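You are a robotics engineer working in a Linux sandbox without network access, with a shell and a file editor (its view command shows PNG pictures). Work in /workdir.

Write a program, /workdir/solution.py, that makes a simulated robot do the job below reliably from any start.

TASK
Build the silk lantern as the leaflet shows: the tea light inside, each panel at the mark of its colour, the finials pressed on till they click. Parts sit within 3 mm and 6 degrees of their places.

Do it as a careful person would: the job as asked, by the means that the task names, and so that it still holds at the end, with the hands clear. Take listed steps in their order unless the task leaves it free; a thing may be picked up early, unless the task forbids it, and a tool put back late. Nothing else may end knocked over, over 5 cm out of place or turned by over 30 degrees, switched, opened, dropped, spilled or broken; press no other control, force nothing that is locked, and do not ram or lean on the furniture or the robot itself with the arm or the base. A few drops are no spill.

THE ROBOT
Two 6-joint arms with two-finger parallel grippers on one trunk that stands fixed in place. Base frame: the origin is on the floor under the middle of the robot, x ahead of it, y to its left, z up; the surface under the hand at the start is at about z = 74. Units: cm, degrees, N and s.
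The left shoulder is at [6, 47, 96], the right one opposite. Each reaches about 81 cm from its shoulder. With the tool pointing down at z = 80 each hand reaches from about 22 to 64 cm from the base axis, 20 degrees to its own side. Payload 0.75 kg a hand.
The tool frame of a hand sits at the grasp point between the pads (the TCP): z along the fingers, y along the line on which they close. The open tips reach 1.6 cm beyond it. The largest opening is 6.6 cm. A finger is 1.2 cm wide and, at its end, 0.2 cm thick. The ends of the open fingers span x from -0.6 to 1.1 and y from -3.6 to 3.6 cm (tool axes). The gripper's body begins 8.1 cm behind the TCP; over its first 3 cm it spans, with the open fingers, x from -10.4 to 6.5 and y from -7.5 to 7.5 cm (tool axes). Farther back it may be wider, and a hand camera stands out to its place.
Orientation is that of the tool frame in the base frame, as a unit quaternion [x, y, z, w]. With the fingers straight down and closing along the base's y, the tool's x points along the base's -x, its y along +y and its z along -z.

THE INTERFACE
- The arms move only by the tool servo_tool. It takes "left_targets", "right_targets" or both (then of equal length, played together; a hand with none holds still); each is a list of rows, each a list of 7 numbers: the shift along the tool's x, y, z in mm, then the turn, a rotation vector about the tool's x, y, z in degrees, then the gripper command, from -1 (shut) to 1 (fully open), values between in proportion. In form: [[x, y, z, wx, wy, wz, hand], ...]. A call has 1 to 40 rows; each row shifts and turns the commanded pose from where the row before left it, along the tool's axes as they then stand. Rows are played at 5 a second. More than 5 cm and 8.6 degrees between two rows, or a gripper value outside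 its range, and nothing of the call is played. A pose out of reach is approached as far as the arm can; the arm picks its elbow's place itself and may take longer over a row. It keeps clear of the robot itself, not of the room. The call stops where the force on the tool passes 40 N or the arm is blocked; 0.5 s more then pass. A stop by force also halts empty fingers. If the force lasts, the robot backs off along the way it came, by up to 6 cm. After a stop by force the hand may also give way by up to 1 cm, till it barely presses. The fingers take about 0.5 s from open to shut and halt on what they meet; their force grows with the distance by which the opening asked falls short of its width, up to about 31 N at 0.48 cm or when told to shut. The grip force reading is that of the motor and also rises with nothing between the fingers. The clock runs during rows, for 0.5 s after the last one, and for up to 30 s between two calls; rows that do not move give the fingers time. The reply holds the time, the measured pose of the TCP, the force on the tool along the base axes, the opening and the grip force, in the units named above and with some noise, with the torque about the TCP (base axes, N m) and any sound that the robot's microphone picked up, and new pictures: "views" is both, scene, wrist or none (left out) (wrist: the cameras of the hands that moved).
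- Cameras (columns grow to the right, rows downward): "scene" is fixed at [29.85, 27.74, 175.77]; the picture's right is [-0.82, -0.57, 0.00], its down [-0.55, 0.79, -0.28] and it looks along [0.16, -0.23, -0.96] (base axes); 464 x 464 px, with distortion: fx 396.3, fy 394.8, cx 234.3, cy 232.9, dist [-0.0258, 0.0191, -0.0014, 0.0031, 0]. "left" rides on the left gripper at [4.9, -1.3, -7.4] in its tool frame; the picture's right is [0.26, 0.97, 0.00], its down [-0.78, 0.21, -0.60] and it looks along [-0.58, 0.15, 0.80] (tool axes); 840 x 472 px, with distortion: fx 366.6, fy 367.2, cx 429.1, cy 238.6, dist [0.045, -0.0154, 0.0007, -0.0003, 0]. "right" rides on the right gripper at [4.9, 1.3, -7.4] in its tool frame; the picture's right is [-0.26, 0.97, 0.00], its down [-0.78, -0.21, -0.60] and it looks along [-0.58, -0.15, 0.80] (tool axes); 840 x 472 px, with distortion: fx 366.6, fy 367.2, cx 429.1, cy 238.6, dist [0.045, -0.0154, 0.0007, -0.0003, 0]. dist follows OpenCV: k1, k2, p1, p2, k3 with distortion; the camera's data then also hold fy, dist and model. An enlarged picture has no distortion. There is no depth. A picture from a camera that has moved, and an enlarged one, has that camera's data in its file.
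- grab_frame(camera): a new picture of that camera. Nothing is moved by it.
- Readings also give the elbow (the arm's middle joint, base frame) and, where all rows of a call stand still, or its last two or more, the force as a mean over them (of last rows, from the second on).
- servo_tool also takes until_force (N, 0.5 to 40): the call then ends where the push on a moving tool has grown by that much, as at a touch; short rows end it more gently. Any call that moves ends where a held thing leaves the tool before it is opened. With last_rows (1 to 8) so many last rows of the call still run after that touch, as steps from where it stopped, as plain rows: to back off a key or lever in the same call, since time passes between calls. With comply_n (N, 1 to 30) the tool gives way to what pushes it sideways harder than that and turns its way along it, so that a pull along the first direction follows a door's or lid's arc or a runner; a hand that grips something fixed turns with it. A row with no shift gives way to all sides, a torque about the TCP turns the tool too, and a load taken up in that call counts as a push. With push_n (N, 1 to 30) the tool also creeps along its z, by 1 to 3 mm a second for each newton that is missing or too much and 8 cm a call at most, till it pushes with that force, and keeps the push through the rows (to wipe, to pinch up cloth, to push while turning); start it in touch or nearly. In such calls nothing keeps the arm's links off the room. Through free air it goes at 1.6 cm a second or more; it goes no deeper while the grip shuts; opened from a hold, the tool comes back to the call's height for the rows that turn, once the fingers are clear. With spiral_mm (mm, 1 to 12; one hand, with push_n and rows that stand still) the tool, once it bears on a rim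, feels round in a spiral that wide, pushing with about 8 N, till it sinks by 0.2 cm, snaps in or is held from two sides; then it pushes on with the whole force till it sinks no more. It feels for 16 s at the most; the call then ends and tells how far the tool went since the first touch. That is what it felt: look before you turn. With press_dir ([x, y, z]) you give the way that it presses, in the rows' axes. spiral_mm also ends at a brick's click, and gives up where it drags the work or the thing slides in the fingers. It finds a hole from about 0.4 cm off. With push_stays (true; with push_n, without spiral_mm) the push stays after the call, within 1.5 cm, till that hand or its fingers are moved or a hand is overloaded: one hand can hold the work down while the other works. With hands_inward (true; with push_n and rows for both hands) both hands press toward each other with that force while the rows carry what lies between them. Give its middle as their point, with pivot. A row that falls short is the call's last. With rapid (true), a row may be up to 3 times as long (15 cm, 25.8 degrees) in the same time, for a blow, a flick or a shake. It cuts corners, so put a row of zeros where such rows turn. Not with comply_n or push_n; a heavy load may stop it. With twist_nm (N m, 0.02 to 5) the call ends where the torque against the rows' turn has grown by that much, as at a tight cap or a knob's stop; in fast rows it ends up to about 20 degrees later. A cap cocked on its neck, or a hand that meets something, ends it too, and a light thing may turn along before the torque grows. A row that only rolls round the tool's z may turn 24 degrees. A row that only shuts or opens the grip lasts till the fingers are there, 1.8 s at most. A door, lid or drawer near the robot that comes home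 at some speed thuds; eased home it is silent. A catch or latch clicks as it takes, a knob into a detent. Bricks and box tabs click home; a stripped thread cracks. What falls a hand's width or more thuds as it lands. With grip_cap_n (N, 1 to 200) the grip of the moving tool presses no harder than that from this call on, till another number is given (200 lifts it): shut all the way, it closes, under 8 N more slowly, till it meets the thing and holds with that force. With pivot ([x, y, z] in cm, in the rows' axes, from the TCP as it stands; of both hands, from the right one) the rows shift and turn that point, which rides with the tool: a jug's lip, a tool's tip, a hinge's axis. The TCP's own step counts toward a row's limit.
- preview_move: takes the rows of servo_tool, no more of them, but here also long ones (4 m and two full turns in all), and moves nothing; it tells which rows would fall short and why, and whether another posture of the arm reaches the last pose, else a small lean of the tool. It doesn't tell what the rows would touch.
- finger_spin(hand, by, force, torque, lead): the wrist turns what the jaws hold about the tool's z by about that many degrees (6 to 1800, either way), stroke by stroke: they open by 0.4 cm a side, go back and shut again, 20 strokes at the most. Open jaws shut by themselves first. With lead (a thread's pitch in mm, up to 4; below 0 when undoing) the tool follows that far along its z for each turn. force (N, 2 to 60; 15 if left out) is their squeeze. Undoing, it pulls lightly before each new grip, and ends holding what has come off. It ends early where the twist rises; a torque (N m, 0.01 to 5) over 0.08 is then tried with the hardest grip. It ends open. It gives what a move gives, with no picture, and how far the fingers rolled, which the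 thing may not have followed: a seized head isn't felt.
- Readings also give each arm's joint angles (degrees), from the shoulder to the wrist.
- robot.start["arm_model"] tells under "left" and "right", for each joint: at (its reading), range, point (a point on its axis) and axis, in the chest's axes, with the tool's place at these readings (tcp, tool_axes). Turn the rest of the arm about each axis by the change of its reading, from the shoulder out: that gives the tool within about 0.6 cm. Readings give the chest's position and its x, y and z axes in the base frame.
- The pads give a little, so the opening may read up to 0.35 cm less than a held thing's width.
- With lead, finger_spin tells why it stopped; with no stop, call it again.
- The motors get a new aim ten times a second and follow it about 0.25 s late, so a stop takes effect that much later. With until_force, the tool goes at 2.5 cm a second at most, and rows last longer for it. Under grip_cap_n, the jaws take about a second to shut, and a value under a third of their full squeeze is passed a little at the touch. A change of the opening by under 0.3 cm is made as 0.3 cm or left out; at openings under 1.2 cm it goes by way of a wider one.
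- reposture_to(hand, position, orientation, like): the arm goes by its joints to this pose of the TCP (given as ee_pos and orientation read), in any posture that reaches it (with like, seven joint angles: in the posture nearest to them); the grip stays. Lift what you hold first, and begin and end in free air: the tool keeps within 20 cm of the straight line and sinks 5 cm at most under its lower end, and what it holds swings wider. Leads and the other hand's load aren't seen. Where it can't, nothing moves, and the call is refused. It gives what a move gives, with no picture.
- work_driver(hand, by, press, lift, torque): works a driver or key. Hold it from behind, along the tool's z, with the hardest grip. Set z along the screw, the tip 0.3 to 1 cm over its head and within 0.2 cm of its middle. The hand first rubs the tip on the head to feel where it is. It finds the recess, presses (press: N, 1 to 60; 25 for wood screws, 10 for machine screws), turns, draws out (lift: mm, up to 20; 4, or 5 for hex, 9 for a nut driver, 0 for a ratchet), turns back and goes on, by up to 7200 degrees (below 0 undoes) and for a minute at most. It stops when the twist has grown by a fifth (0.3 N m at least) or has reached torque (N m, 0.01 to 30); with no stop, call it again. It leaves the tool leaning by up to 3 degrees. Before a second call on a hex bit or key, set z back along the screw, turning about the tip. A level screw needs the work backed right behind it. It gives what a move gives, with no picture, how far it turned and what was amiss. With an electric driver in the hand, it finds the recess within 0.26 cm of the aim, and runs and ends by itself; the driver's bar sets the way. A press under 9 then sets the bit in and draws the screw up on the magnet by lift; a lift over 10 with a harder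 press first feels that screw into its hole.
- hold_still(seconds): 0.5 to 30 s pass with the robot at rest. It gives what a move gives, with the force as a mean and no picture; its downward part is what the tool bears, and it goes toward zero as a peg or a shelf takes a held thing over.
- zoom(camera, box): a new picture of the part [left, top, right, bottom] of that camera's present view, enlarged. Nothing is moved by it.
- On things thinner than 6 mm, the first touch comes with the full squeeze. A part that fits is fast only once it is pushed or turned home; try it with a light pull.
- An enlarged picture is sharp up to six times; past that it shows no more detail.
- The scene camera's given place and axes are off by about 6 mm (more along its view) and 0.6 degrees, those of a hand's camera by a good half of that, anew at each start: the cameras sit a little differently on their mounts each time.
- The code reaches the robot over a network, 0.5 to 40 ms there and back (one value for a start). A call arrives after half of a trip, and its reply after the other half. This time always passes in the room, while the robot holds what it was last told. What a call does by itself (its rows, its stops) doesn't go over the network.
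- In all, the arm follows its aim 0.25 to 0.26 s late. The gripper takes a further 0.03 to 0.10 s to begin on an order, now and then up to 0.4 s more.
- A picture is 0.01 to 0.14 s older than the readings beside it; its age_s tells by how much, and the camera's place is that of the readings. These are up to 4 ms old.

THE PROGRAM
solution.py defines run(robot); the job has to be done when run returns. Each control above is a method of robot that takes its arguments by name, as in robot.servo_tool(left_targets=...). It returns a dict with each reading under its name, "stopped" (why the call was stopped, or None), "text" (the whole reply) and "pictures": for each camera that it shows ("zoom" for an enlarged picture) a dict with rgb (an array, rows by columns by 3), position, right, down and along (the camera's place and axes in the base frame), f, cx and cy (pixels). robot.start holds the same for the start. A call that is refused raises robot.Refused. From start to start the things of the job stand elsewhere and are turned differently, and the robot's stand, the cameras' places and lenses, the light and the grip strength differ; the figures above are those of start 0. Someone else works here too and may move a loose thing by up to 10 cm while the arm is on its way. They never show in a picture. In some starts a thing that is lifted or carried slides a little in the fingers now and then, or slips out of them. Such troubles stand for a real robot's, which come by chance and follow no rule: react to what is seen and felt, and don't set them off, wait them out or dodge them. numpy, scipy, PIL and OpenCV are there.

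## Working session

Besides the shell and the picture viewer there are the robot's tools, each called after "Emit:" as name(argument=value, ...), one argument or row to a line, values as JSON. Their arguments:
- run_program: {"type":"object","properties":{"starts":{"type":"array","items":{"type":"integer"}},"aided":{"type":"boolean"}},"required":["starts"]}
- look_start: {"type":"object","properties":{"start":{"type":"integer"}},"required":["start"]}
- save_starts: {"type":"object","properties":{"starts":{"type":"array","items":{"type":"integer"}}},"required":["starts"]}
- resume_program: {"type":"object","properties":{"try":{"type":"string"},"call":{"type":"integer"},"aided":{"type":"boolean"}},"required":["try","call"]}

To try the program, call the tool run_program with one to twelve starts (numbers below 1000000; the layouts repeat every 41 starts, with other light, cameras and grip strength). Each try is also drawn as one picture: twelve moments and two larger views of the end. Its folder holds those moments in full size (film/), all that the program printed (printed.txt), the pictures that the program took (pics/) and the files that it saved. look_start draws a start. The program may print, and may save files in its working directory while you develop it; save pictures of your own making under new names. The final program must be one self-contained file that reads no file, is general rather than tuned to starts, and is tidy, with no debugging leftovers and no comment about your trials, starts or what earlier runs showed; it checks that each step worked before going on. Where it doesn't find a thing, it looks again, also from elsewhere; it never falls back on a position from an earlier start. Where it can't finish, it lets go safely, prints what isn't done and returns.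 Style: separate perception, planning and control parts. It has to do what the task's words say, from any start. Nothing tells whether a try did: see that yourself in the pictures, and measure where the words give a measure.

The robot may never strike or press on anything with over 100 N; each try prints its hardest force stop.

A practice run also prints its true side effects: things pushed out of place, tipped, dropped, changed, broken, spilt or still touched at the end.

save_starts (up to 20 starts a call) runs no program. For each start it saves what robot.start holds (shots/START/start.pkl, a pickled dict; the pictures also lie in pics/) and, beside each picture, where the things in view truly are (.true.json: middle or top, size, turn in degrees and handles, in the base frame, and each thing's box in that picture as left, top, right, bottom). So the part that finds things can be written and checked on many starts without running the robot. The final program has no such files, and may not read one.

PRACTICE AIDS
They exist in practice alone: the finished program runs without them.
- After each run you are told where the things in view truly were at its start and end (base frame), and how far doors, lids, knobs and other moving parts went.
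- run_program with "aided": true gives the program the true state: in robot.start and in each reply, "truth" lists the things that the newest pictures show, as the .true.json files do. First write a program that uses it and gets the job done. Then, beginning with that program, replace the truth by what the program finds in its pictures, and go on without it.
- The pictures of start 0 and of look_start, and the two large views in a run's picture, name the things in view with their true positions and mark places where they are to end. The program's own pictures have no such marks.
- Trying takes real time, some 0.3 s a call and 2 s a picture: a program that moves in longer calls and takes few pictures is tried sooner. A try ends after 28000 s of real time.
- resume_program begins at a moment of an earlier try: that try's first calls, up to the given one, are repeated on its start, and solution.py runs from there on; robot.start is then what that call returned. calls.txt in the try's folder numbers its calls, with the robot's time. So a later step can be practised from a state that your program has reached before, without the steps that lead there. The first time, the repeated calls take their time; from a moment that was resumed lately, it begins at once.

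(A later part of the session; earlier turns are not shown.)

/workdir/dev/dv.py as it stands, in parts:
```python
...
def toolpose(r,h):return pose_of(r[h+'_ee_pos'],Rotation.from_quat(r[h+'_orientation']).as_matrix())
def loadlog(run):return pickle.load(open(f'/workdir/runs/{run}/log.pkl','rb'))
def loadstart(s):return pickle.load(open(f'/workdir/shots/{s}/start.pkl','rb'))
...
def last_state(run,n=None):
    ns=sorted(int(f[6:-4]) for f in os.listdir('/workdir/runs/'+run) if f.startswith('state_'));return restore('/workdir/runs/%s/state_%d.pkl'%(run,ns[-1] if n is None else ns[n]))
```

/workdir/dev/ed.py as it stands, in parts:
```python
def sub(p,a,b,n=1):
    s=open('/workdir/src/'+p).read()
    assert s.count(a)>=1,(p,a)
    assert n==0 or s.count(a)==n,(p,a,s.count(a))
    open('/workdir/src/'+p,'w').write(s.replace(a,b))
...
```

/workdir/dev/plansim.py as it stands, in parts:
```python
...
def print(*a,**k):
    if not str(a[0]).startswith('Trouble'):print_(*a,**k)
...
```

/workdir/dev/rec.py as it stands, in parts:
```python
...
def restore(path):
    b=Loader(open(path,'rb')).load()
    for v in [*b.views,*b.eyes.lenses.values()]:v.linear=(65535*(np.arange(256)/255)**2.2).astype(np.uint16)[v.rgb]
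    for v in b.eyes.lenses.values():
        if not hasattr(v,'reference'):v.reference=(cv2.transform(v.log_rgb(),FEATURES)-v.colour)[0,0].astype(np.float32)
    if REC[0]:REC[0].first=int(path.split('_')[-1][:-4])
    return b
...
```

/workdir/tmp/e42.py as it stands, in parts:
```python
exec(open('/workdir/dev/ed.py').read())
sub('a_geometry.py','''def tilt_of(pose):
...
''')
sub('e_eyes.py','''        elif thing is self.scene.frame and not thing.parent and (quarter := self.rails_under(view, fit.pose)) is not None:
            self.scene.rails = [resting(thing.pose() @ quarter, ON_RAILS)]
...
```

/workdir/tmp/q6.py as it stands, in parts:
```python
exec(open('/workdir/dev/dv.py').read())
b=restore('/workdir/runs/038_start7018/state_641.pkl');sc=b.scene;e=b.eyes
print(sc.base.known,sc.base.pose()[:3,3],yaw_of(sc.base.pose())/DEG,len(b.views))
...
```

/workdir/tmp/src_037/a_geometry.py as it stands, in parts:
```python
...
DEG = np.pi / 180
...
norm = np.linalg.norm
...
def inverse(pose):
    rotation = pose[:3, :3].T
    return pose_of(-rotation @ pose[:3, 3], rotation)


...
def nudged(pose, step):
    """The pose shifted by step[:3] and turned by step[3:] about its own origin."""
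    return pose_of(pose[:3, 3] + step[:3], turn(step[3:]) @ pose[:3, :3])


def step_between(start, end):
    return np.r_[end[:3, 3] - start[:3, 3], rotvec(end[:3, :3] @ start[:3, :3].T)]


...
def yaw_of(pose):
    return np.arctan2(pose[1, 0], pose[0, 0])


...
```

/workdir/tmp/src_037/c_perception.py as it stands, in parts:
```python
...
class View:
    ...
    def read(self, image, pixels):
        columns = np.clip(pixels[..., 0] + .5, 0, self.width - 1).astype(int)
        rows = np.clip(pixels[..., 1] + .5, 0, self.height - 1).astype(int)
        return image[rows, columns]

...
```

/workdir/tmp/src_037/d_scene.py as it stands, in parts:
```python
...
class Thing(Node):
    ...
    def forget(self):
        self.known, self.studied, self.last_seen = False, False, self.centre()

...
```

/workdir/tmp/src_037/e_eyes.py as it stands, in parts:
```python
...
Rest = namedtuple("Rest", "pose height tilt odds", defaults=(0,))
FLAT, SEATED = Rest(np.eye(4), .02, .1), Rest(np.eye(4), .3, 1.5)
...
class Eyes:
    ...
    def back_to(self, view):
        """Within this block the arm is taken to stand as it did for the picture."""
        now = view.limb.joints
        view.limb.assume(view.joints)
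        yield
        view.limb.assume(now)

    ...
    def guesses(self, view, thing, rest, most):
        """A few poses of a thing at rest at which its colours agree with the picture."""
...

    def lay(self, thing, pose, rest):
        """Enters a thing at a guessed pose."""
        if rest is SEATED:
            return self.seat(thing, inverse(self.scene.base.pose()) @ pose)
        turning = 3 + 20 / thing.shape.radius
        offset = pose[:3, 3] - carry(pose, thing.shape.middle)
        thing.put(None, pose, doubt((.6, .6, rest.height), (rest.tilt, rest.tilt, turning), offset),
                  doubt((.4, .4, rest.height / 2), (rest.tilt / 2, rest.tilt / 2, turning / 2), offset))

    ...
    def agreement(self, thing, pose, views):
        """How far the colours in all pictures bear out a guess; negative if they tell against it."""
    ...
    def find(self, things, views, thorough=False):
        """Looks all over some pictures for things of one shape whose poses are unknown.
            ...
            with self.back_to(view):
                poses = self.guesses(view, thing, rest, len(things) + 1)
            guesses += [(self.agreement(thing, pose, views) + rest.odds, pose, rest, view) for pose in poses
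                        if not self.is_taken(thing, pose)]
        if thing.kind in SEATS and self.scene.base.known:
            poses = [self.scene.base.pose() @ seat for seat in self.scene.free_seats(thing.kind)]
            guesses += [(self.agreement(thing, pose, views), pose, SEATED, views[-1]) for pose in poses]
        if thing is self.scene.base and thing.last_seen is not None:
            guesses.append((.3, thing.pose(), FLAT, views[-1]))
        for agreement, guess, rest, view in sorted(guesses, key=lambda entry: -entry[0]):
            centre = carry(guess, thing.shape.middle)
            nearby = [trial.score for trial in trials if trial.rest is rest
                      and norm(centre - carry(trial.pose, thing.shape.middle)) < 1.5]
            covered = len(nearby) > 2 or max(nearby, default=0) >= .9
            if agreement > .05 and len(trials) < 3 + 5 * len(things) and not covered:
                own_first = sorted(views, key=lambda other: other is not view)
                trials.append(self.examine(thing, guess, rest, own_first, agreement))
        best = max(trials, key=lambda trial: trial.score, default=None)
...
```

View /workdir/tmp/a.png

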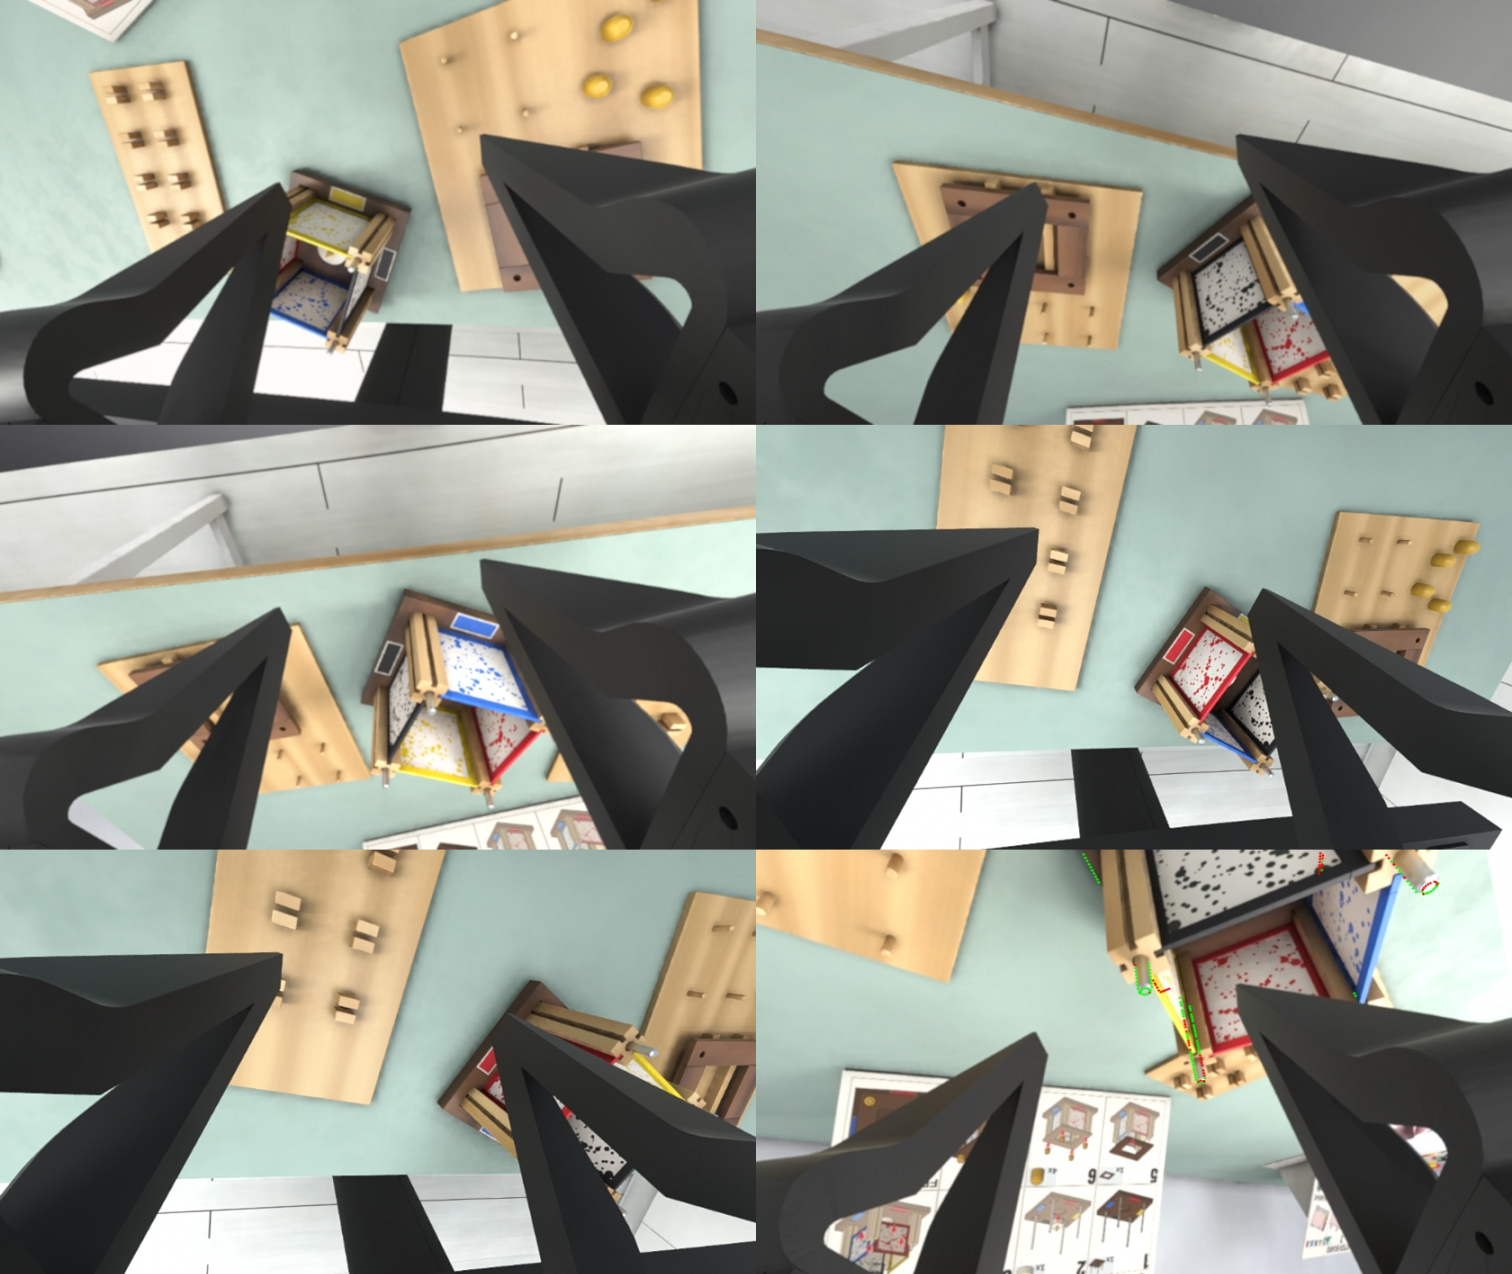

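```bash
cd /workdir; cat > tmp/e43.py <<'E'
exec(open('/workdir/dev/ed.py').read())
sub('e_eyes.py','''    def lay(self, thing, pose, rest):''','''    def guesses_by_parts(self, views):
        """Guesses for the base from the frame or the panels on it, which hide most of it."""
        parts = [part for part in self.scene.things if part.known and part.parent is self.scene.base]
        parts = [part for part in parts if part.kind == "frame"] or [part for part in parts if part.kind == "panel"]
        for part, view in itertools.product(parts, views):
            with self.back_to(view):
                poses = self.guesses(view, part, Rest(part.local, 0, 0), 2)
            for pose in (pose @ inverse(part.local) for pose in poses):
                yield np.mean([self.agreement(each, pose @ each.local, views) for each in parts]), pose, FLAT, view

    def lay(self, thing, pose, rest):''')
sub('e_eyes.py','''            guesses.append((.3, thing.pose(), FLAT, views[-1]))
''','''            guesses += [(.3, thing.pose(), FLAT, views[-1]), *self.guesses_by_parts(views[-8:])]
''')
E
python tmp/e43.py; cat > tmp/q7.py <<'E'
exec(open('/workdir/dev/dv.py').read())
def show(b,tag,ref=None):
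    sc=b.scene;e=b.eyes;t=time.time();e.find([sc.base],b.views)
    d=step_between(ref,sc.base.pose()) if ref is not None else None
    print(tag,'views',len(b.views),'%.0fs'%(time.time()-t),'FOUND' if sc.base.known else 'lost',sc.base.pose()[:2,3],round(yaw_of(sc.base.pose())/DEG),'' if d is None else 'err %.2f %.1f'%(norm(d[:2]),d[5]/DEG),[round(float(t.score),2) for t in e.trials[1]],flush=True)
show(restore('/workdir/runs/038_start7018/state_641.pkl'),'7018')
for r in sys.argv[1:]:
    ns=sorted(int(f[6:-4]) for f in os.listdir('/workdir/runs/'+r) if f.startswith('state_'))
    for n in ns[2:]:
        b=restore('/workdir/runs/%s/state_%d.pkl'%(r,n));sc=b.scene
        if len(b.views)<2 or not sc.base.known:continue
        ref=sc.base.pose();kinds=''.join(t.kind[:2][-1] if t.kind in('post','panel') else t.kind[:2] for t in sc.things if t.parent is sc.base)
        sc.base.local=nudged(ref,np.r_[4,5,0,0,0,.3]);sc.base.forget();show(b,'%s %d %s'%(r[-4:],n,kinds),ref)
E
(OMP_NUM_THREADS=1 python tmp/q7.py 038_start7018 038_start7013 > tmp/o1.txt 2>&1 &  OMP_NUM_THREADS=1 python tmp/q7.py 038_start7021 038_start7024 > tmp/o2.txt 2>&1; wait); cat tmp/o1.txt tmp/o2.txt | cut -c1-170
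```

```text
7018 views 12 14s FOUND [41.169 -1.932] -25  [0.91, 0.15]
7018 184 lio views 2 2s lost [42.232 10.265] 27 err 6.40 17.2 [0.5, 0.15, 0.05]
7018 240 lioo views 2 2s lost [42.266 10.194] 28 err 6.40 17.2 [0.4, 0.15, 0.05]
7018 301 liooo views 2 3s lost [42.235 10.191] 27 err 6.40 17.2 [0.15, 0.05, 0.05, 0.04, 0.04]
7018 349 lioooo views 2 2s lost [42.232 10.192] 28 err 6.40 17.2 [0.15, 0.03, 0.03]
7018 398 liooooa views 2 6s FOUND [38.242  5.274] 11 err 0.03 -0.0 [0.81, 0.8, 0.15, 0.08, 0.07, 0.05, 0.05]
7018 448 liooooaa views 2 3s FOUND [38.231  5.288] 11 err 0.01 0.0 [0.84, 0.15, 0.03, 0.03, 0.03]
7018 508 liooooaaa views 2 1s lost [42.188 10.328] 28 err 6.40 17.2 [0.15]
7018 574 liooooaaaa views 2 4s FOUND [38.182  5.315] 11 err 0.01 -0.0 [0.84, 0.83, 0.83, 0.15]
7018 769 liooooaaaafr views 2 3s lost [45.243  3.065] -8 err 6.40 17.2 [0.5, 0.49, 0.15, 0.11, 0.1, 0.07, 0.06, 0.06]
7018 778 liooooaaaafr views 5 4s lost [45.241  3.068] -8 err 6.40 17.2 [0.71, 0.69, 0.15, 0.06, 0.05, 0.04, 0.03]
7018 787 liooooaaaafr views 8 4s lost [45.239  3.067] -8 err 6.40 17.2 [0.72, 0.7, 0.15, 0.06, 0.05]
7018 796 liooooaaaafr views 11 2s lost [45.239  3.069] -8 err 6.40 17.2 [0.15]
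7018 805 liooooaaaafr views 12 2s lost [45.241  3.071] -8 err 6.40 17.2 [0.15]
7018 971 liooooaaaafrfifi views 2 3s lost [45.325  3.195] -8 err 6.40 17.2 [0.47, 0.45, 0.36, 0.15, 0.09, 0.06, 0.06, 0.05]
7018 1106 liooooaaaafrfifififi views 3 4s FOUND [41.177 -1.996] -23 err 0.02 0.2 [0.83, 0.15, 0.11, 0.1, 0.07, 0.07, 0.07, 0.07]
7013 147 lio views 2 2s lost [39.273  6.6  ] -86 err 6.40 17.2 [0.44, 0.15, 0.07, 0.06]
7013 197 lioo views 2 2s lost [39.241  6.631] -86 err 6.40 17.2 [0.15, 0.07, 0.06, 0.06, 0.06]
7013 245 liooo views 2 2s lost [39.248  6.611] -86 err 6.40 17.2 [0.15, 0.07, 0.05, 0.04]
7013 293 lioooo views 2 2s lost [39.23   6.624] -86 err 6.40 17.2 [0.15, 0.04, 0.04]
7013 353 liooooa views 2 4s FOUND [35.208  1.595] -103 err 0.01 -0.0 [0.89, 0.87, 0.79, 0.15, 0.09, 0.09, 0.04]
7013 436 liooooaa views 2 4s FOUND [35.213  1.617] -103 err 0.01 0.0 [0.88, 0.87, 0.86, 0.41, 0.15, 0.03, 0.03]
7013 505 liooooaaa views 2 3s FOUND [35.2    1.608] -103 err 0.01 0.0 [0.83, 0.83, 0.76, 0.15]
7013 555 liooooaaaa views 2 4s lost [39.202  6.612] -86 err 6.40 17.2 [0.8, 0.79, 0.79, 0.15, 0.05, 0.04]
7013 597 liooooaaaafr views 2 4s FOUND [35.176  1.617] -103 err 0.02 0.0 [0.82, 0.81, 0.15, 0.1, 0.1, 0.1, 0.1, 0.09]
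7013 606 liooooaaaafr views 5 5s FOUND [35.166  1.629] -103 err 0.03 0.0 [0.82, 0.81, 0.15, 0.09, 0.09, 0.08, 0.07, 0.07]
7013 615 liooooaaaafr views 8 6s FOUND [35.146  1.687] -103 err 0.09 -0.0 [0.81, 0.78, 0.72, 0.15, 0.12, 0.07, 0.07, 0.06]
7013 624 liooooaaaafr views 11 5s lost [39.195  6.618] -86 err 6.40 17.2 [0.15, 0.06, 0.06, 0.06, 0.06, 0.05, 0.05, 0.04]
7013 633 liooooaaaafr views 12 3s lost [39.194  6.619] -86 err 6.40 17.2 [0.15, 0.06, 0.05, 0.04]
7013 706 liooooaaaafrfi views 2 3s lost [39.178  6.638] -85 err 6.40 17.2 [0.44, 0.15, 0.08, 0.07, 0.05, 0.03]
7013 786 liooooaaaafrfifi views 2 4s lost [39.014  7.039] -88 err 6.40 17.2 [0.46, 0.41, 0.38, 0.15, 0.07, 0.07, 0.05, 0.05]
7013 877 liooooaaaafrfififi views 2 4s lost [39.047  7.031] -88 err 6.40 17.2 [0.43, 0.15, 0.07, 0.06, 0.06, 0.05, 0.05, 0.05]
7013 959 liooooaaaafrfifififi views 2 4s FOUND [35.031  2.08 ] -105 err 0.01 0.0 [0.9, 0.44, 0.15, 0.09, 0.09, 0.08, 0.08, 0.07]
7013 989 liooooaaaafrfifififi views 2 3s lost [39.061  7.075] -88 err 6.40 17.2 [0.47, 0.15, 0.1, 0.08, 0.07, 0.05, 0.04, 0.04]
7018 views 12 10s FOUND [41.169 -1.932] -25  [0.91, 0.15]
7021 161 lio views 2 4s lost [38.929  5.199] -99 err 6.40 17.2 [0.72, 0.15, 0.05, 0.05, 0.05]
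7021 211 lioo views 2 4s lost [38.875  5.18 ] -99 err 6.40 17.2 [0.75, 0.15, 0.06, 0.05, 0.04]
7021 265 liooo views 2 2s lost [38.884  5.166] -99 err 6.40 17.2 [0.15, 0.05, 0.04]
7021 321 lioooo views 2 1s FOUND [34.904  0.163] -117 err 0.00 -0.0 [0.92, 0.15, 0.04]
7021 420 liooooa views 2 5s FOUND [34.39   5.864] -80 err 0.01 -0.0 [0.83, 0.79, 0.15, 0.08, 0.05, 0.04, 0.04, 0.03]
7021 469 liooooaa views 2 2s FOUND [34.384  5.859] -80 err 0.01 0.0 [0.86, 0.86, 0.86, 0.15]
7021 530 liooooaaa views 2 4s FOUND [34.379  5.832] -80 err 0.01 0.0 [0.84, 0.72, 0.15, 0.04, 0.03]
7021 589 liooooaaaa views 2 4s FOUND [34.362  5.856] -80 err 0.01 0.0 [0.84, 0.84, 0.78, 0.15]
7021 641 liooooaaaafr views 2 4s FOUND [34.342  5.815] -80 err 0.01 -0.0 [0.9, 0.15, 0.1, 0.09, 0.09, 0.09, 0.08]
7021 650 liooooaaaafr views 5 6s FOUND [34.338  5.819] -80 err 0.01 0.0 [0.87, 0.84, 0.79, 0.15, 0.06, 0.06, 0.06, 0.05]
7021 659 liooooaaaafr views 8 6s FOUND [34.347  5.819] -80 err 0.01 0.0 [0.87, 0.84, 0.73, 0.15, 0.07, 0.07, 0.07, 0.05]
7021 668 liooooaaaafr views 11 4s lost [38.339 10.812] -63 err 6.40 17.2 [0.15, 0.07, 0.06, 0.05, 0.05, 0.05, 0.04, 0.03]
7021 677 liooooaaaafr views 12 4s lost [38.341 10.812] -63 err 6.40 17.2 [0.15, 0.07, 0.07, 0.06, 0.06, 0.06, 0.05, 0.03]
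7021 741 liooooaaaafrfi views 2 3s lost [38.473 10.878] -61 err 6.40 17.2 [0.42, 0.42, 0.15, 0.05, 0.05, 0.04, 0.04, 0.04]
7021 802 liooooaaaafrfifi views 2 3s lost [38.451 10.916] -61 err 6.40 17.2 [0.43, 0.15, 0.07, 0.07, 0.06, 0.05, 0.04]
7021 822 liooooaaaafrfifi views 6 2s lost [38.45  10.917] -61 err 6.40 17.2 [0.46]
7021 911 liooooaaaafrfififi views 2 3s lost [38.399 10.958] -62 err 6.40 17.2 [0.51, 0.47, 0.4, 0.15, 0.07, 0.06, 0.05, 0.03]
7021 1021 liooooaaaafrfifififi views 4 5s FOUND [34.409  5.938] -79 err 0.01 0.1 [0.86, 0.84, 0.15, 0.08, 0.08, 0.07, 0.07, 0.07]
7024 163 lio views 2 1s lost [37.206  7.494] -176 err 6.40 17.2 [0.15]
7024 216 lioo views 2 2s lost [37.069  7.504] -175 err 6.40 17.2 [0.15, 0.05, 0.05]
7024 265 liooo views 2 2s lost [37.054  7.518] -176 err 6.40 17.2 [0.15, 0.05, 0.04, 0.04, 0.03]
7024 311 lioooo views 2 2s lost [37.041  7.522] -176 err 6.40 17.2 [0.15, 0.05, 0.04, 0.03]
7024 432 liooooa views 2 4s FOUND [32.914  2.732] 165 err 0.01 0.0 [0.83, 0.8, 0.36, 0.15, 0.1, 0.1, 0.03]
7024 495 liooooaa views 2 4s FOUND [32.936  2.717] 165 err 0.02 0.0 [0.88, 0.86, 0.84, 0.15, 0.03, 0.03]
7024 566 liooooaaa views 2 2s FOUND [32.938  2.783] 165 err 0.03 0.0 [0.86, 0.81, 0.15]
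7024 637 liooooaaaa views 2 3s lost [36.972  7.766] -178 err 6.40 17.2 [0.75, 0.74, 0.74, 0.15]
7024 710 liooooaaaafr views 2 4s FOUND [32.951  2.764] 165 err 0.00 -0.0 [0.82, 0.77, 0.39, 0.15, 0.1, 0.09, 0.09, 0.08]
7024 719 liooooaaaafr views 5 5s lost [36.947  7.754] -178 err 6.40 17.2 [0.8, 0.77, 0.72, 0.15, 0.09, 0.08, 0.07, 0.07]
7024 728 liooooaaaafr views 8 6s lost [36.947  7.75 ] -178 err 6.40 17.2 [0.77, 0.71, 0.15, 0.05, 0.05, 0.05, 0.05, 0.04]
7024 737 liooooaaaafr views 11 4s lost [36.948  7.748] -178 err 6.40 17.2 [0.15, 0.05, 0.04, 0.04, 0.03, 0.03]
7024 747 liooooaaaafr views 12 4s lost [36.95   7.747] -178 err 6.40 17.2 [0.15, 0.05, 0.04, 0.03]
7024 819 liooooaaaafrfi views 2 3s lost [36.967  7.672] -178 err 6.40 17.2 [0.43, 0.15, 0.07, 0.07, 0.05]
7024 891 liooooaaaafrfifi views 2 3s lost [36.89   7.943] -180 err 6.40 17.2 [0.42, 0.15, 0.06, 0.05, 0.04, 0.04, 0.03]
7024 964 liooooaaaafrfififi views 2 5s FOUND [32.872  2.991] 163 err 0.02 0.0 [0.86, 0.74, 0.15, 0.09, 0.08, 0.06, 0.06, 0.06]
7024 1041 liooooaaaafrfifififi views 4 4s lost [36.936  8.013] -180 err 6.40 17.2 [0.5, 0.45, 0.45, 0.15, 0.07, 0.07, 0.06, 0.06]
```

```bash
cd /workdir && ls && df -h . | tail -1 && wc -l src/*.py && cat src/e_eyes.py
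```

```text
dev
pics
runs
shots
solution.py
src
start0
tmp
/dev/vda        252G   59G   23G  73% /
   157 src/a_geometry.py
   289 src/b_shapes.py
   300 src/c_perception.py
   247 src/d_scene.py
   328 src/e_eyes.py
   507 src/f_planning.py
   223 src/g_control.py
   529 src/h_task.py
  2580 total


def lying(height, radius, tip=90):
    """The pose of a turned or square part on its side, its middle over the origin."""
    return pose_of(EZ * radius) @ spin(EY, tip * DEG) @ pose_of(-EZ * height / 2)


# The ways in which a thing may rest on the table or on a board: the pose, the doubt in its height
# and in its tilt, and a handicap for the unusual ones.
Rest = namedtuple("Rest", "pose height tilt odds", defaults=(0,))
FLAT, SEATED = Rest(np.eye(4), .02, .1), Rest(np.eye(4), .3, 1.5)
ON_RAILS = Rest(pose_of(EZ * (BOARD_THICK + RAIL_HEIGHT)), .2, 1)
RAISED = pose_of(EZ * BOARD_THICK / 2)
RESTS = {"base": [FLAT],
         "light": [Rest(RAISED, .5, 14), Rest(RAISED @ lying(1.9, 1.9), .5, 10, -.06)],
         "post": [Rest(RAISED, .4, .1), Rest(RAISED @ lying(POST_HEIGHT, 1.1), .5, 5, -.04)],
         "panel": [Rest(pose_of(EZ * BOARD_THICK), .05, 2)],
         "frame": [ON_RAILS, Rest(RAISED, .5, 4, -.04)],
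         "finial": [Rest(RAISED, .4, .1), Rest(RAISED @ lying(2.1, .9), .4, 4, -.03),
                    Rest(RAISED @ lying(2.1, 1.2, 125), .3, 12, -.06)]}
Trial = namedtuple("Trial", "score pose rest fits")
CONFIRMED = {"panel": .68}
WORK_AREA = np.array([(18, -58), (72, 58)])


def resting(pose, rest):
    """The pose of a thing that rests in that way at the same place."""
    return flat_pose(*pose[:2, 3], TABLE, yaw_of(pose)) @ rest.pose


def flat_poses(cloud, z):
    """Poses from rows of x, y and yaw."""
    poses = np.tile(np.eye(4), (len(cloud), 1, 1))
    poses[:, :3, :3] = Rotation.from_rotvec(np.outer(cloud[:, 2], EZ)).as_matrix()
    poses[:, :2, 3], poses[:, 2, 3] = cloud[:, :2], z
    return poses


def table_grid(spacing, z=TABLE):
    axes = [np.arange(low, high, spacing) for low, high in WORK_AREA.T]
    return np.stack(np.meshgrid(*axes, [z], indexing="ij"), axis=-1)[:, :, 0]


class Eyes:
    """Turns pictures into knowledge of the scene."""

    CELL = .5

    def __init__(self, scene):
        self.scene, self.rng = scene, np.random.default_rng(0)
        self.lenses, self.table_views = {}, []
        self.marks = np.zeros((4, len(COLOURS)))

    def view(self, limb, picture):
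        """Prepares a picture; the open fingers in the first one tell how the camera is mounted."""
        view, scene, first = View(picture), self.scene, self.lenses.get(limb.name)
        view.limb, view.joints, view.confirms = limb, limb.joints, set()
        if not first:
            fitter = Fitter(view, Gripper.shape(limb.gap))
            fit = fitter.locate(*scene.expect(limb.camera, limb.fingers), self.rng)
            if fit and fit.matched > .7:
                scene.absorb(limb.camera, limb.fingers, fit)
            self.lenses[limb.name] = view
        tool = inverse(limb.camera.local)
        for side in (1, -1):
            for sections in (Gripper.FINGER, Gripper.KNUCKLE):
                view.cover(carry(tool, Gripper.corners(sections, limb.gap, side)))
        fingers = [(.8, side * (limb.gap / 2 + .3), z) for side in (1, -1) for z in (0, -1, -2)]
        view.balance(first and first.reference, view.project(carry(tool, fingers)))
        self.table_views.append((limb, limb.joints, np.packbits(view.pixels_of("table"), axis=1)))
        return view

    @contextmanager
    def back_to(self, view):
        """Within this block the arm is taken to stand as it did for the picture."""
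        now = view.limb.joints
        view.limb.assume(view.joints)
        yield
        view.limb.assume(now)

    def fitter(self, view, thing):
        back = inverse(view.limb.camera.pose())
        return Fitter(view, thing.shape, [(boxes, back @ pose)
                                          for boxes, pose in self.scene.solids(but=(thing, view.limb))])

    def measure(self, view, thing, movers=()):
        """The fit of a thing near its expected pose; False if it is not there, None if that cannot be told.

        The movers are the things that may have shifted, and the thing with them.
        """
        scene, camera, fitter = self.scene, view.limb.camera, self.fitter(view, thing)
        prior, spread = scene.expect(camera, thing)
        seen, leeway = fitter.samples(prior)[2].sum(), scene.leeway(camera, thing, movers)
        ample = seen > 25 + 16 * thing.shape.radius
        if not ample and (seen < 50 or not movers):
            return None
        fit = fitter.locate(prior, spread + .02 * leeway, self.rng)
        if ample and movers and (not fit or fit.matched < .7 or scene.surprise(camera, thing, fit) > 16):
            wide = fitter.locate(prior, spread + leeway, self.rng)
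            if wide and (not fit or wide.matched > fit.matched + .03 + 15 / seen):
                fit = wide
        self.note(view, thing, fitter, fit)
        if not fit or fit.matched + min(fitter.likeness(fit.pose[None], True)[0][0] - .5, 0) / 2 < .5:
            return False if ample else None
        surprise = scene.surprise(camera, thing, fit)
        if movers and surprise > 16:
            # A jump is believed only if the edges lie clearly better there than part of the way.
            pose = between(prior, fit.pose, 3 / surprise ** .5)
            cautious = fitter.refine(pose, pose, np.zeros((6, 6)))
            if cautious and cautious.matched > fit.matched - .03 - 15 / seen:
                fit = fit._replace(pose=pose, pull=0 * fit.pull)
            elif ample:
                for mover in movers:
                    mover.loosen(mover.slack)
            else:
                return None
        if ample:
            view.confirms.add(thing)
        return fit

    def note(self, view, thing, fitter, fit):
        pass

    def track(self, view, thing):
        """Refines a known thing's pose. False if it is not there, None if the view cannot tell."""
        base = self.scene.base
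        fit = self.measure(view, thing, [thing] + [base] * (thing.parent is base and base not in view.confirms))
        if fit:
            self.accept(view, thing, fit)
        return fit and True

    def accept(self, view, thing, fit):
        self.scene.absorb(view.limb.camera, thing, fit)
        if thing is self.scene.base:
            self.read_marks(view, fit.pose)
        elif thing is self.scene.frame and not thing.parent:
            quarter = self.rails_under(view, fit.pose)
            if quarter is not None:
                self.scene.rails = [resting(thing.pose() @ quarter, ON_RAILS)]

    def read_marks(self, view, base):
        """Counts the colours of the marks on the base, whose pose in the view is given."""
        fitter = self.fitter(view, self.scene.base)
        for votes, quarter in zip(self.marks, QUARTERS):
            points = carry(base @ quarter, [(6.45, y, PLATE_TOP + .03) for y in np.linspace(-1.4, 1.4, 5)])
            pixels = view.project(points[fitter.in_sight(points, base)])
            votes += [view.material(colour, pixels).sum() for colour in COLOURS]

    def rails_under(self, view, frame):
        """The turn at which rails are seen under the top frame, whose pose in the view is given, or None."""
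        fitter = Fitter(view, RAILS, [(self.scene.frame.shape.boxes, frame)])
        fits = [fitter.refine(frame @ quarter, frame @ quarter, doubt(.05, .3)) for quarter in QUARTERS[:2]]
        scores = [fit.matched for fit in fits if fit and fit.seen > 100]
        return QUARTERS[np.argmax(scores)] if len(scores) == 2 and max(scores) > .75 and min(scores) < .55 else None

    def mark_colours(self):
        """The colour on each side of the base, or None while that is in doubt."""
        orders = sorted(itertools.permutations(range(4)), key=lambda order: -self.marks[range(4), order].sum())
        lead = self.marks[range(4), orders[0]].sum() - self.marks[range(4), orders[1]].sum()
        return [COLOURS[k] for k in orders[0]] if lead > 3 else None

    def guesses(self, view, thing, rest, most):
        """A few poses of a thing at rest at which its colours agree with the picture."""
        fitter, shape, rng, count = self.fitter(view, thing), thing.shape, self.rng, 3000
        eye, anchor = view.limb.camera.pose(), shape.material[0]
        rows, columns = np.nonzero(view.pixels_of(anchor))
        if len(rows) < 5:
            return []
        chosen = rng.integers(len(rows), size=count)
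        rays = view.rays(np.c_[columns[chosen], rows[chosen]]) @ eye[:3, :3].T
        spots = carry(rest.pose, shape.spot[rng.choice(np.flatnonzero(shape.material == anchor), count)])
        yaws = rng.uniform(0, 2 * np.pi, count)
        hits = eye[:3, 3] + rays * ((TABLE + spots[:, 2] - eye[2, 3]) / np.minimum(rays[:, 2], -.3))[:, None]
        cloud = np.c_[(hits - Rotation.from_rotvec(np.outer(yaws, EZ)).apply(spots))[:, :2], yaws]
        sizes = max(1, shape.radius / 7) * np.array([1, 1, 1 / (norm(spots[:, :2], axis=1).max() + .3)])
        for jitter, children in ((.5, 25), (.25, 25), (.1, 3), (0, 0)):
            cloud = cloud[np.all((cloud[:, :2] > WORK_AREA[0]) & (cloud[:, :2] < WORK_AREA[1]), axis=1)]
            if not len(cloud):
                return []
            poses = flat_poses(cloud, TABLE) @ rest.pose
            scores, shown = fitter.likeness(inverse(eye) @ poses, exact=not children)
            scores *= np.minimum(shown / .75, 1)
            order = np.argsort(-scores)[:1500]
            leaders = cloud[order[distinct(cloud[order, :2], .6, 50)]]
            if children:
                brood = np.repeat(leaders, children, axis=0)
                cloud = np.vstack([leaders, brood + rng.normal(size=brood.shape) * jitter * sizes])
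        order = order[scores[order] > .55]
        return poses[order[distinct(cloud[order, :2], 1.8, most)]]

    def guesses_by_parts(self, views):
        """Guesses for the base from the frame or the panels on it, which hide most of it."""
        parts = [part for part in self.scene.things if part.known and part.parent is self.scene.base]
        parts = [part for part in parts if part.kind == "frame"] or [part for part in parts if part.kind == "panel"]
        for part, view in itertools.product(parts, views):
            with self.back_to(view):
                poses = self.guesses(view, part, Rest(part.local, 0, 0), 2)
            for pose in (pose @ inverse(part.local) for pose in poses):
                yield np.mean([self.agreement(each, pose @ each.local, views) for each in parts]), pose, FLAT, view

    def lay(self, thing, pose, rest):
        """Enters a thing at a guessed pose."""
        if rest is SEATED:
            return self.seat(thing, inverse(self.scene.base.pose()) @ pose)
        turning = 3 + 20 / thing.shape.radius
        offset = pose[:3, 3] - carry(pose, thing.shape.middle)
        thing.put(None, pose, doubt((.6, .6, rest.height), (rest.tilt, rest.tilt, turning), offset),
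                  doubt((.4, .4, rest.height / 2), (rest.tilt / 2, rest.tilt / 2, turning / 2), offset))

    def seat(self, thing, seat):
        """Enters a part as sitting on the base."""
        thing.seat = seat
        thing.put(self.scene.base, seat, doubt((.05, .05, .08), (.4, .4, 1.5)), doubt((.1, .1, .4), (1.5, 1.5, 3)))

    def agreement(self, thing, pose, views):
        """How far the colours in all pictures bear out a guess; negative if they tell against it."""
        centre, radius = pose_of(carry(pose, thing.shape.middle)), thing.shape.radius
        cloud = self.rng.normal(size=(80, 3)) * (.35, .35, .3 / radius) * max(1, radius / 6)
        poses, total, weight = centre @ flat_poses(cloud, 0) @ inverse(centre) @ pose, 0, 1
        for view in views:
            with self.back_to(view):
                fitter, seen = self.fitter(view, thing), inverse(view.limb.camera.pose()) @ poses
            scores, shown = fitter.likeness(seen)
            (score,), (shown,) = fitter.likeness(seen[[np.argmax(scores * np.minimum(shown, .75))]], exact=True)
            total, weight = total + shown ** 2 * (score - .45), weight + shown ** 2
        return total / weight

    def examine(self, thing, pose, rest, views, agreement):
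        """Tries a guess: it scores by how well the outline matches in two views, and by its colours."""
        fits, misses = [], 0
        with self.scene.supposing():
            self.lay(thing, pose, rest)
            for view in views:
                with self.back_to(view):
                    fit = self.measure(view, thing)
                    if fit and fit.matched > .55 and self.scene.surprise(view.limb.camera, thing, fit) < 25:
                        self.scene.absorb(view.limb.camera, thing, fit)
                        fits.append((view, fit))
                    elif fit is not None:
                        misses += 1
                if len(fits) > 2 or misses > 2 * len(fits):
                    break
            pose = thing.pose()
        return Trial((sum(sorted(fit.matched for _, fit in fits)[-2:]) + agreement) / 2, pose, rest, fits)

    def sweep(self, thing, near, views):
        """Tries all directions in which a thing may lie on its side near a pose."""
        centre = carry(near, thing.shape.middle)
        agreement = self.agreement(thing, near, views)
        views = sorted(views, key=lambda view: norm(view.limb.camera_at(view.joints)[:3, 3] - centre))
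        spots = [flat_pose(*centre[:2], TABLE, yaw * DEG) for yaw in range(0, 360, 30)]
        return [self.examine(thing, spot @ rest.pose, rest, views, agreement + rest.odds)
                for rest in RESTS[thing.kind][1:] for spot in spots]

    def find(self, things, views, thorough=False):
        """Looks all over some pictures for things of one shape whose poses are unknown.

        The places of promising guesses that could not be confirmed are returned.
        """
        thing, guesses, trials = things[0], [], []
        for rest, view in itertools.product(RESTS[thing.kind], views):
            with self.back_to(view):
                poses = self.guesses(view, thing, rest, len(things) + 1)
            guesses += [(self.agreement(thing, pose, views) + rest.odds, pose, rest, view) for pose in poses
                        if not self.is_taken(thing, pose)]
        if thing.kind in SEATS and self.scene.base.known:
            poses = [self.scene.base.pose() @ seat for seat in self.scene.free_seats(thing.kind)]
            guesses += [(self.agreement(thing, pose, views), pose, SEATED, views[-1]) for pose in poses]
        if thing is self.scene.base and thing.last_seen is not None:
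            guesses += [(.3, thing.pose(), FLAT, views[-1]), *self.guesses_by_parts(views[-8:])]
        for agreement, guess, rest, view in sorted(guesses, key=lambda entry: -entry[0]):
            centre = carry(guess, thing.shape.middle)
            nearby = [trial.score for trial in trials if trial.rest is rest
                      and norm(centre - carry(trial.pose, thing.shape.middle)) < 1.5]
            covered = len(nearby) > 2 or max(nearby, default=0) >= .9
            if agreement > .05 and len(trials) < 3 + 5 * len(things) and not covered:
                own_first = sorted(views, key=lambda other: other is not view)
                trials.append(self.examine(thing, guess, rest, own_first, agreement))
        best = max(trials, key=lambda trial: trial.score, default=None)
        if thorough and best and best.score < 1:
            trials += self.sweep(thing, best.pose, views)
        trials.sort(key=lambda trial: -trial.score)
        self.trials = thing, trials  # dev
        for trial in trials:
            thing = next((each for each in things if not each.known), None)
            if thing and trial.score > CONFIRMED.get(thing.kind, .8) and (
                    trial.rest is SEATED or not self.is_taken(thing, trial.pose)):
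                self.adopt(thing, trial)
        missing = [each for each in things if not each.known]
        return [carry(trial.pose, missing[0].shape.middle) for trial in trials
                if missing and not self.is_taken(missing[0], trial.pose)][:len(missing) + 1]

    def adopt(self, thing, trial):
        """Enters a thing that was found. The base is turned so that its marks are where they were."""
        if thing is self.scene.frame and any(self.rails_under(view, fit.pose) is not None for view, fit in trial.fits):
            trial = trial._replace(pose=resting(trial.pose, ON_RAILS), rest=ON_RAILS)
        self.lay(thing, trial.pose, trial.rest)
        marks, self.marks = self.marks, np.zeros_like(self.marks)
        for view, fit in trial.fits:
            if fit.matched > .72 * max(each.matched for _, each in trial.fits):
                with self.back_to(view):
                    self.accept(view, thing, fit)
        quarters = np.argmax([np.sum(np.roll(self.marks, -k, axis=0) * marks) for k in range(4)])
        thing.local = thing.local @ QUARTERS[quarters]
        self.marks = marks + np.roll(self.marks, -quarters, axis=0)

    def is_taken(self, thing, pose):
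        """Whether the middle of a thing at that pose would lie within another thing."""
        centre = carry(pose, thing.shape.middle)
        return any(np.all(np.abs(carry(inverse(other.pose()), centre) - other.shape.middle)
                          < np.abs(other.shape.point - other.shape.middle).max(axis=0) + (.6, .6, 1.2))
                   for other in self.scene.known())

    def read_cells(self, cells, points):
        index = np.round((points[..., :2] - WORK_AREA[0]) / self.CELL).astype(int).clip(0, np.array(cells.shape) - 1)
        return cells[index[..., 0], index[..., 1]]

    def bare_table(self):
        """The cells of the work area in which the bare table top was seen."""
        cells = table_grid(self.CELL)
        bare = np.zeros(cells.shape[:2], np.uint8)
        for limb, joints, packed in self.table_views:
            lens, table = self.lenses[limb.name], np.unpackbits(packed, axis=1)
            points = carry(inverse(limb.camera_at(joints)), cells)
            pixels = lens.project(points)
            inside = np.all((pixels > 0) & (pixels < (lens.width, lens.height)), axis=-1) & (points[..., 2] > 1)
            bare |= inside & (lens.read(table, pixels) > 0)
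        return bare
```

```bash
cd /workdir && diff -r tmp/src_037 src; cat tmp/q7.py; cat dev/mk.sh; cat dev/rec.py
```

```text
diff -r tmp/src_037/e_eyes.py src/e_eyes.py
190a191,200
>     def guesses_by_parts(self, views):
>         """Guesses for the base from the frame or the panels on it, which hide most of it."""
>         parts = [part for part in self.scene.things if part.known and part.parent is self.scene.base]
>         parts = [part for part in parts if part.kind == "frame"] or [part for part in parts if part.kind == "panel"]
>         for part, view in itertools.product(parts, views):
>             with self.back_to(view):
>                 poses = self.guesses(view, part, Rest(part.local, 0, 0), 2)
>             for pose in (pose @ inverse(part.local) for pose in poses):
>                 yield np.mean([self.agreement(each, pose @ each.local, views) for each in parts]), pose, FLAT, view
> 
260c270
<             guesses.append((.3, thing.pose(), FLAT, views[-1]))
---
>             guesses += [(.3, thing.pose(), FLAT, views[-1]), *self.guesses_by_parts(views[-8:])]
exec(open('/workdir/dev/dv.py').read())
def show(b,tag,ref=None):
    sc=b.scene;e=b.eyes;t=time.time();e.find([sc.base],b.views)
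    d=step_between(ref,sc.base.pose()) if ref is not None else None
    print(tag,'views',len(b.views),'%.0fs'%(time.time()-t),'FOUND' if sc.base.known else 'lost',sc.base.pose()[:2,3],round(yaw_of(sc.base.pose())/DEG),'' if d is None else 'err %.2f %.1f'%(norm(d[:2]),d[5]/DEG),[round(float(t.score),2) for t in e.trials[1]],flush=True)
show(restore('/workdir/runs/038_start7018/state_641.pkl'),'7018')
for r in sys.argv[1:]:
    ns=sorted(int(f[6:-4]) for f in os.listdir('/workdir/runs/'+r) if f.startswith('state_'))
    for n in ns[2:]:
        b=restore('/workdir/runs/%s/state_%d.pkl'%(r,n));sc=b.scene
        if len(b.views)<2 or not sc.base.known:continue
        ref=sc.base.pose();kinds=''.join(t.kind[:2][-1] if t.kind in('post','panel') else t.kind[:2] for t in sc.things if t.parent is sc.base)
        sc.base.local=nudged(ref,np.r_[4,5,0,0,0,.3]);sc.base.forget();show(b,'%s %d %s'%(r[-4:],n,kinds),ref)
#!/bin/bash
# builds a development solution.py
cd /workdir
cat src/*.py dev/rec.py > solution.py
cat >> solution.py <<EOT

def run(robot):
    r=REC[0]=Recorder(robot);hooks()
    S=int(os.getcwd().split('start')[-1])
    if 1000<=S<3000 or 4000<=S<5000:
        to_do=Builder.to_do;Builder.to_do=lambda s:[t for t in to_do(s) if t[0].kind in (("finial",) if S<2000 else ("post","panel") if S<3000 else ("post","frame","finial"))]
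    try:
        b=Builder(r);b.build();b.finish()
    except Exception:traceback.print_exc(file=open('notes.txt','a'));print('EXC')
    finally:r.save()
EOT
python -c "import solution"

import pickle, time, os, io, traceback
class Recorder:
    """Development wrapper: logs every call with its pictures."""
    def __init__(s,robot):
        s.r=robot; s.Refused=robot.Refused; s.start=robot.start; s.log=[]; s.t0=time.time(); s.inside=0; s.first=0; s.npic=0; s.keep('start',{},robot.start)
    def keep(s,name,kw,rep):
        d={k:v for k,v in rep.items() if k!='pictures'}
        d['pictures']={c:{**{k:v for k,v in p.items() if k!='rgb'},'file':os.path.abspath('raw_%04d_%s.png'%(s.first+len(s.log),c))} for c,p in rep.get('pictures',{}).items()}
        for c,p in rep.get('pictures',{}).items():cv2.imwrite(d['pictures'][c]['file'],p['rgb'][:,:,::-1],[cv2.IMWRITE_PNG_COMPRESSION,1])
        s.log.append((name,kw,d)); s.last=d
    def __getattr__(s,name):
        def call(**kw):
            t=time.time(); rep=getattr(s.r,name)(**kw); rep['real']=time.time()-t; s.inside+=rep['real']; s.keep(name,kw,rep); s.npic+=len(rep.get('pictures',{}))
            if rep.get('stopped'):say('STOPPED',rep['stopped'])
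            extra=[l for l in rep['text'].split('\n') if not l.startswith(('t:','left','right','chest','stopped','stops so far'))]
            extra+=[l for l in rep['text'].split('\n') if 'out of reach' in l]
            if extra:say('TEXT',*extra)
            if rep.get('t',0)>4500:raise SystemError('time cap')
            return rep
        return call
    def count(s):return s.first+len(s.log)-1
    def save(s):
        pickle.dump(s.log,open('log.pkl','wb')); print('calls',s.count(),'pictures',s.npic,'t',s.last.get('t'),'real %.0f s, in calls %.0f s'%(time.time()-s.t0,s.inside))
REC=[None]
def say(*w):
    r=REC[0]
    with open('notes.txt','a') as f:print('%d t%s'%(r.count(),r.last.get('t')) if r else '',*[np.array2string(x,precision=2,suppress_small=True,max_line_width=200).replace('\n','') if isinstance(x,np.ndarray) else round(float(x),2) if isinstance(x,float) else x for x in w],file=f)
class Saver(pickle.Pickler):
    def persistent_id(s,o):
        if isinstance(o,Recorder):return ('robot',)
        if isinstance(o,type) and globals().get(o.__name__) is o and o is not Rotation:return ('class',o.__name__)
    def reducer_override(s,o):
        if type(o).__name__=='View':
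            d={k:v for k,v in vars(o).items() if k not in('linear','distances')};d['distances']=None
            return copyreg.__newobj__,(type(o),),d
        return NotImplemented
import copyreg
class Loader(pickle.Unpickler):
    def persistent_load(s,p):return REC[0] if p[0]=='robot' else globals()[p[1]]
def checkpoint(b,tag):
    n=REC[0].count();say('CHECKPOINT',tag)
    with open('state_%d.pkl'%n,'wb') as f:Saver(f).dump(b)
def restore(path):
    b=Loader(open(path,'rb')).load()
    for v in [*b.views,*b.eyes.lenses.values()]:v.linear=(65535*(np.arange(256)/255)**2.2).astype(np.uint16)[v.rgb]
    for v in b.eyes.lenses.values():
        if not hasattr(v,'reference'):v.reference=(cv2.transform(v.log_rgb(),FEATURES)-v.colour)[0,0].astype(np.float32)
    if REC[0]:REC[0].first=int(path.split('_')[-1][:-4])
    return b
def overlay(eyes,view,thing,fitter,fit):
    if not getattr(eyes,'tracing',0):return
    sc=eyes.scene;cam=view.limb.camera
    if not hasattr(view,'canvas'):view.canvas=view.rgb[:,:,::-1].copy();view.number=getattr(view,'shot',REC[0].count())
    if fit:
        fitter.refine(fit.pose,fit.pose,np.eye(6)*1e-10)
        for p,h in zip(*fitter.debug[:2]):cv2.circle(view.canvas,tuple(np.round(p*16).astype(int).tolist()),12,(0,255,0) if h>.4 else (0,0,255),-1,cv2.LINE_AA,4)
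        e=step_between(thing.pose(),cam.pose()@fit.pose)
        say('  fit',thing.name,'m %.2f seen %.0f like %.2f sur %.0f'%(fit.matched,fit.seen,fitter.likeness(fit.pose[None],True)[0][0],sc.surprise(cam,thing,fit)),np.r_[e[:3]*10,e[3:]/DEG].round(1))
    else:say('  fit',thing.name,'none')
    cv2.imwrite('fit_%04d.jpg'%view.number,view.canvas)
def hooks():
    Arm.note=lambda s,*w:say(*w);Builder.note=lambda s,*w:checkpoint(s,'') if w[0]=='CHECKPOINT' else say(*w);Eyes.note=overlay;track=Eyes.track
    def traced(s,*a,**k):
        s.tracing=1
        try:return track(s,*a,**k)
        finally:s.tracing=0
    Eyes.track=traced
    play=Arm.play
    def played(s,commands,**o):
        c,j=s.command,s.limb.joints;r=play(s,commands,**o)
        if 0:say('  J',len(commands),'cmd',(s.command-c)/DEG,'got',(s.limb.joints-j)/DEG,'lag',(s.command-s.limb.joints)/DEG)
        return r
    Arm.play=played
def truth_of(name):
    return [t for t in REC[0].last.get('truth',[]) if name in t['name']]
_hooks=hooks
def hooks():
    _hooks();snap=Builder.snap
    def snapped(s,limb):
        v=snap(s,limb);v.shot=REC[0].count();return v
    Builder.snap=snapped
def tilt_of(pose):return np.arccos(np.clip(pose[2,2],-1,1))
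```

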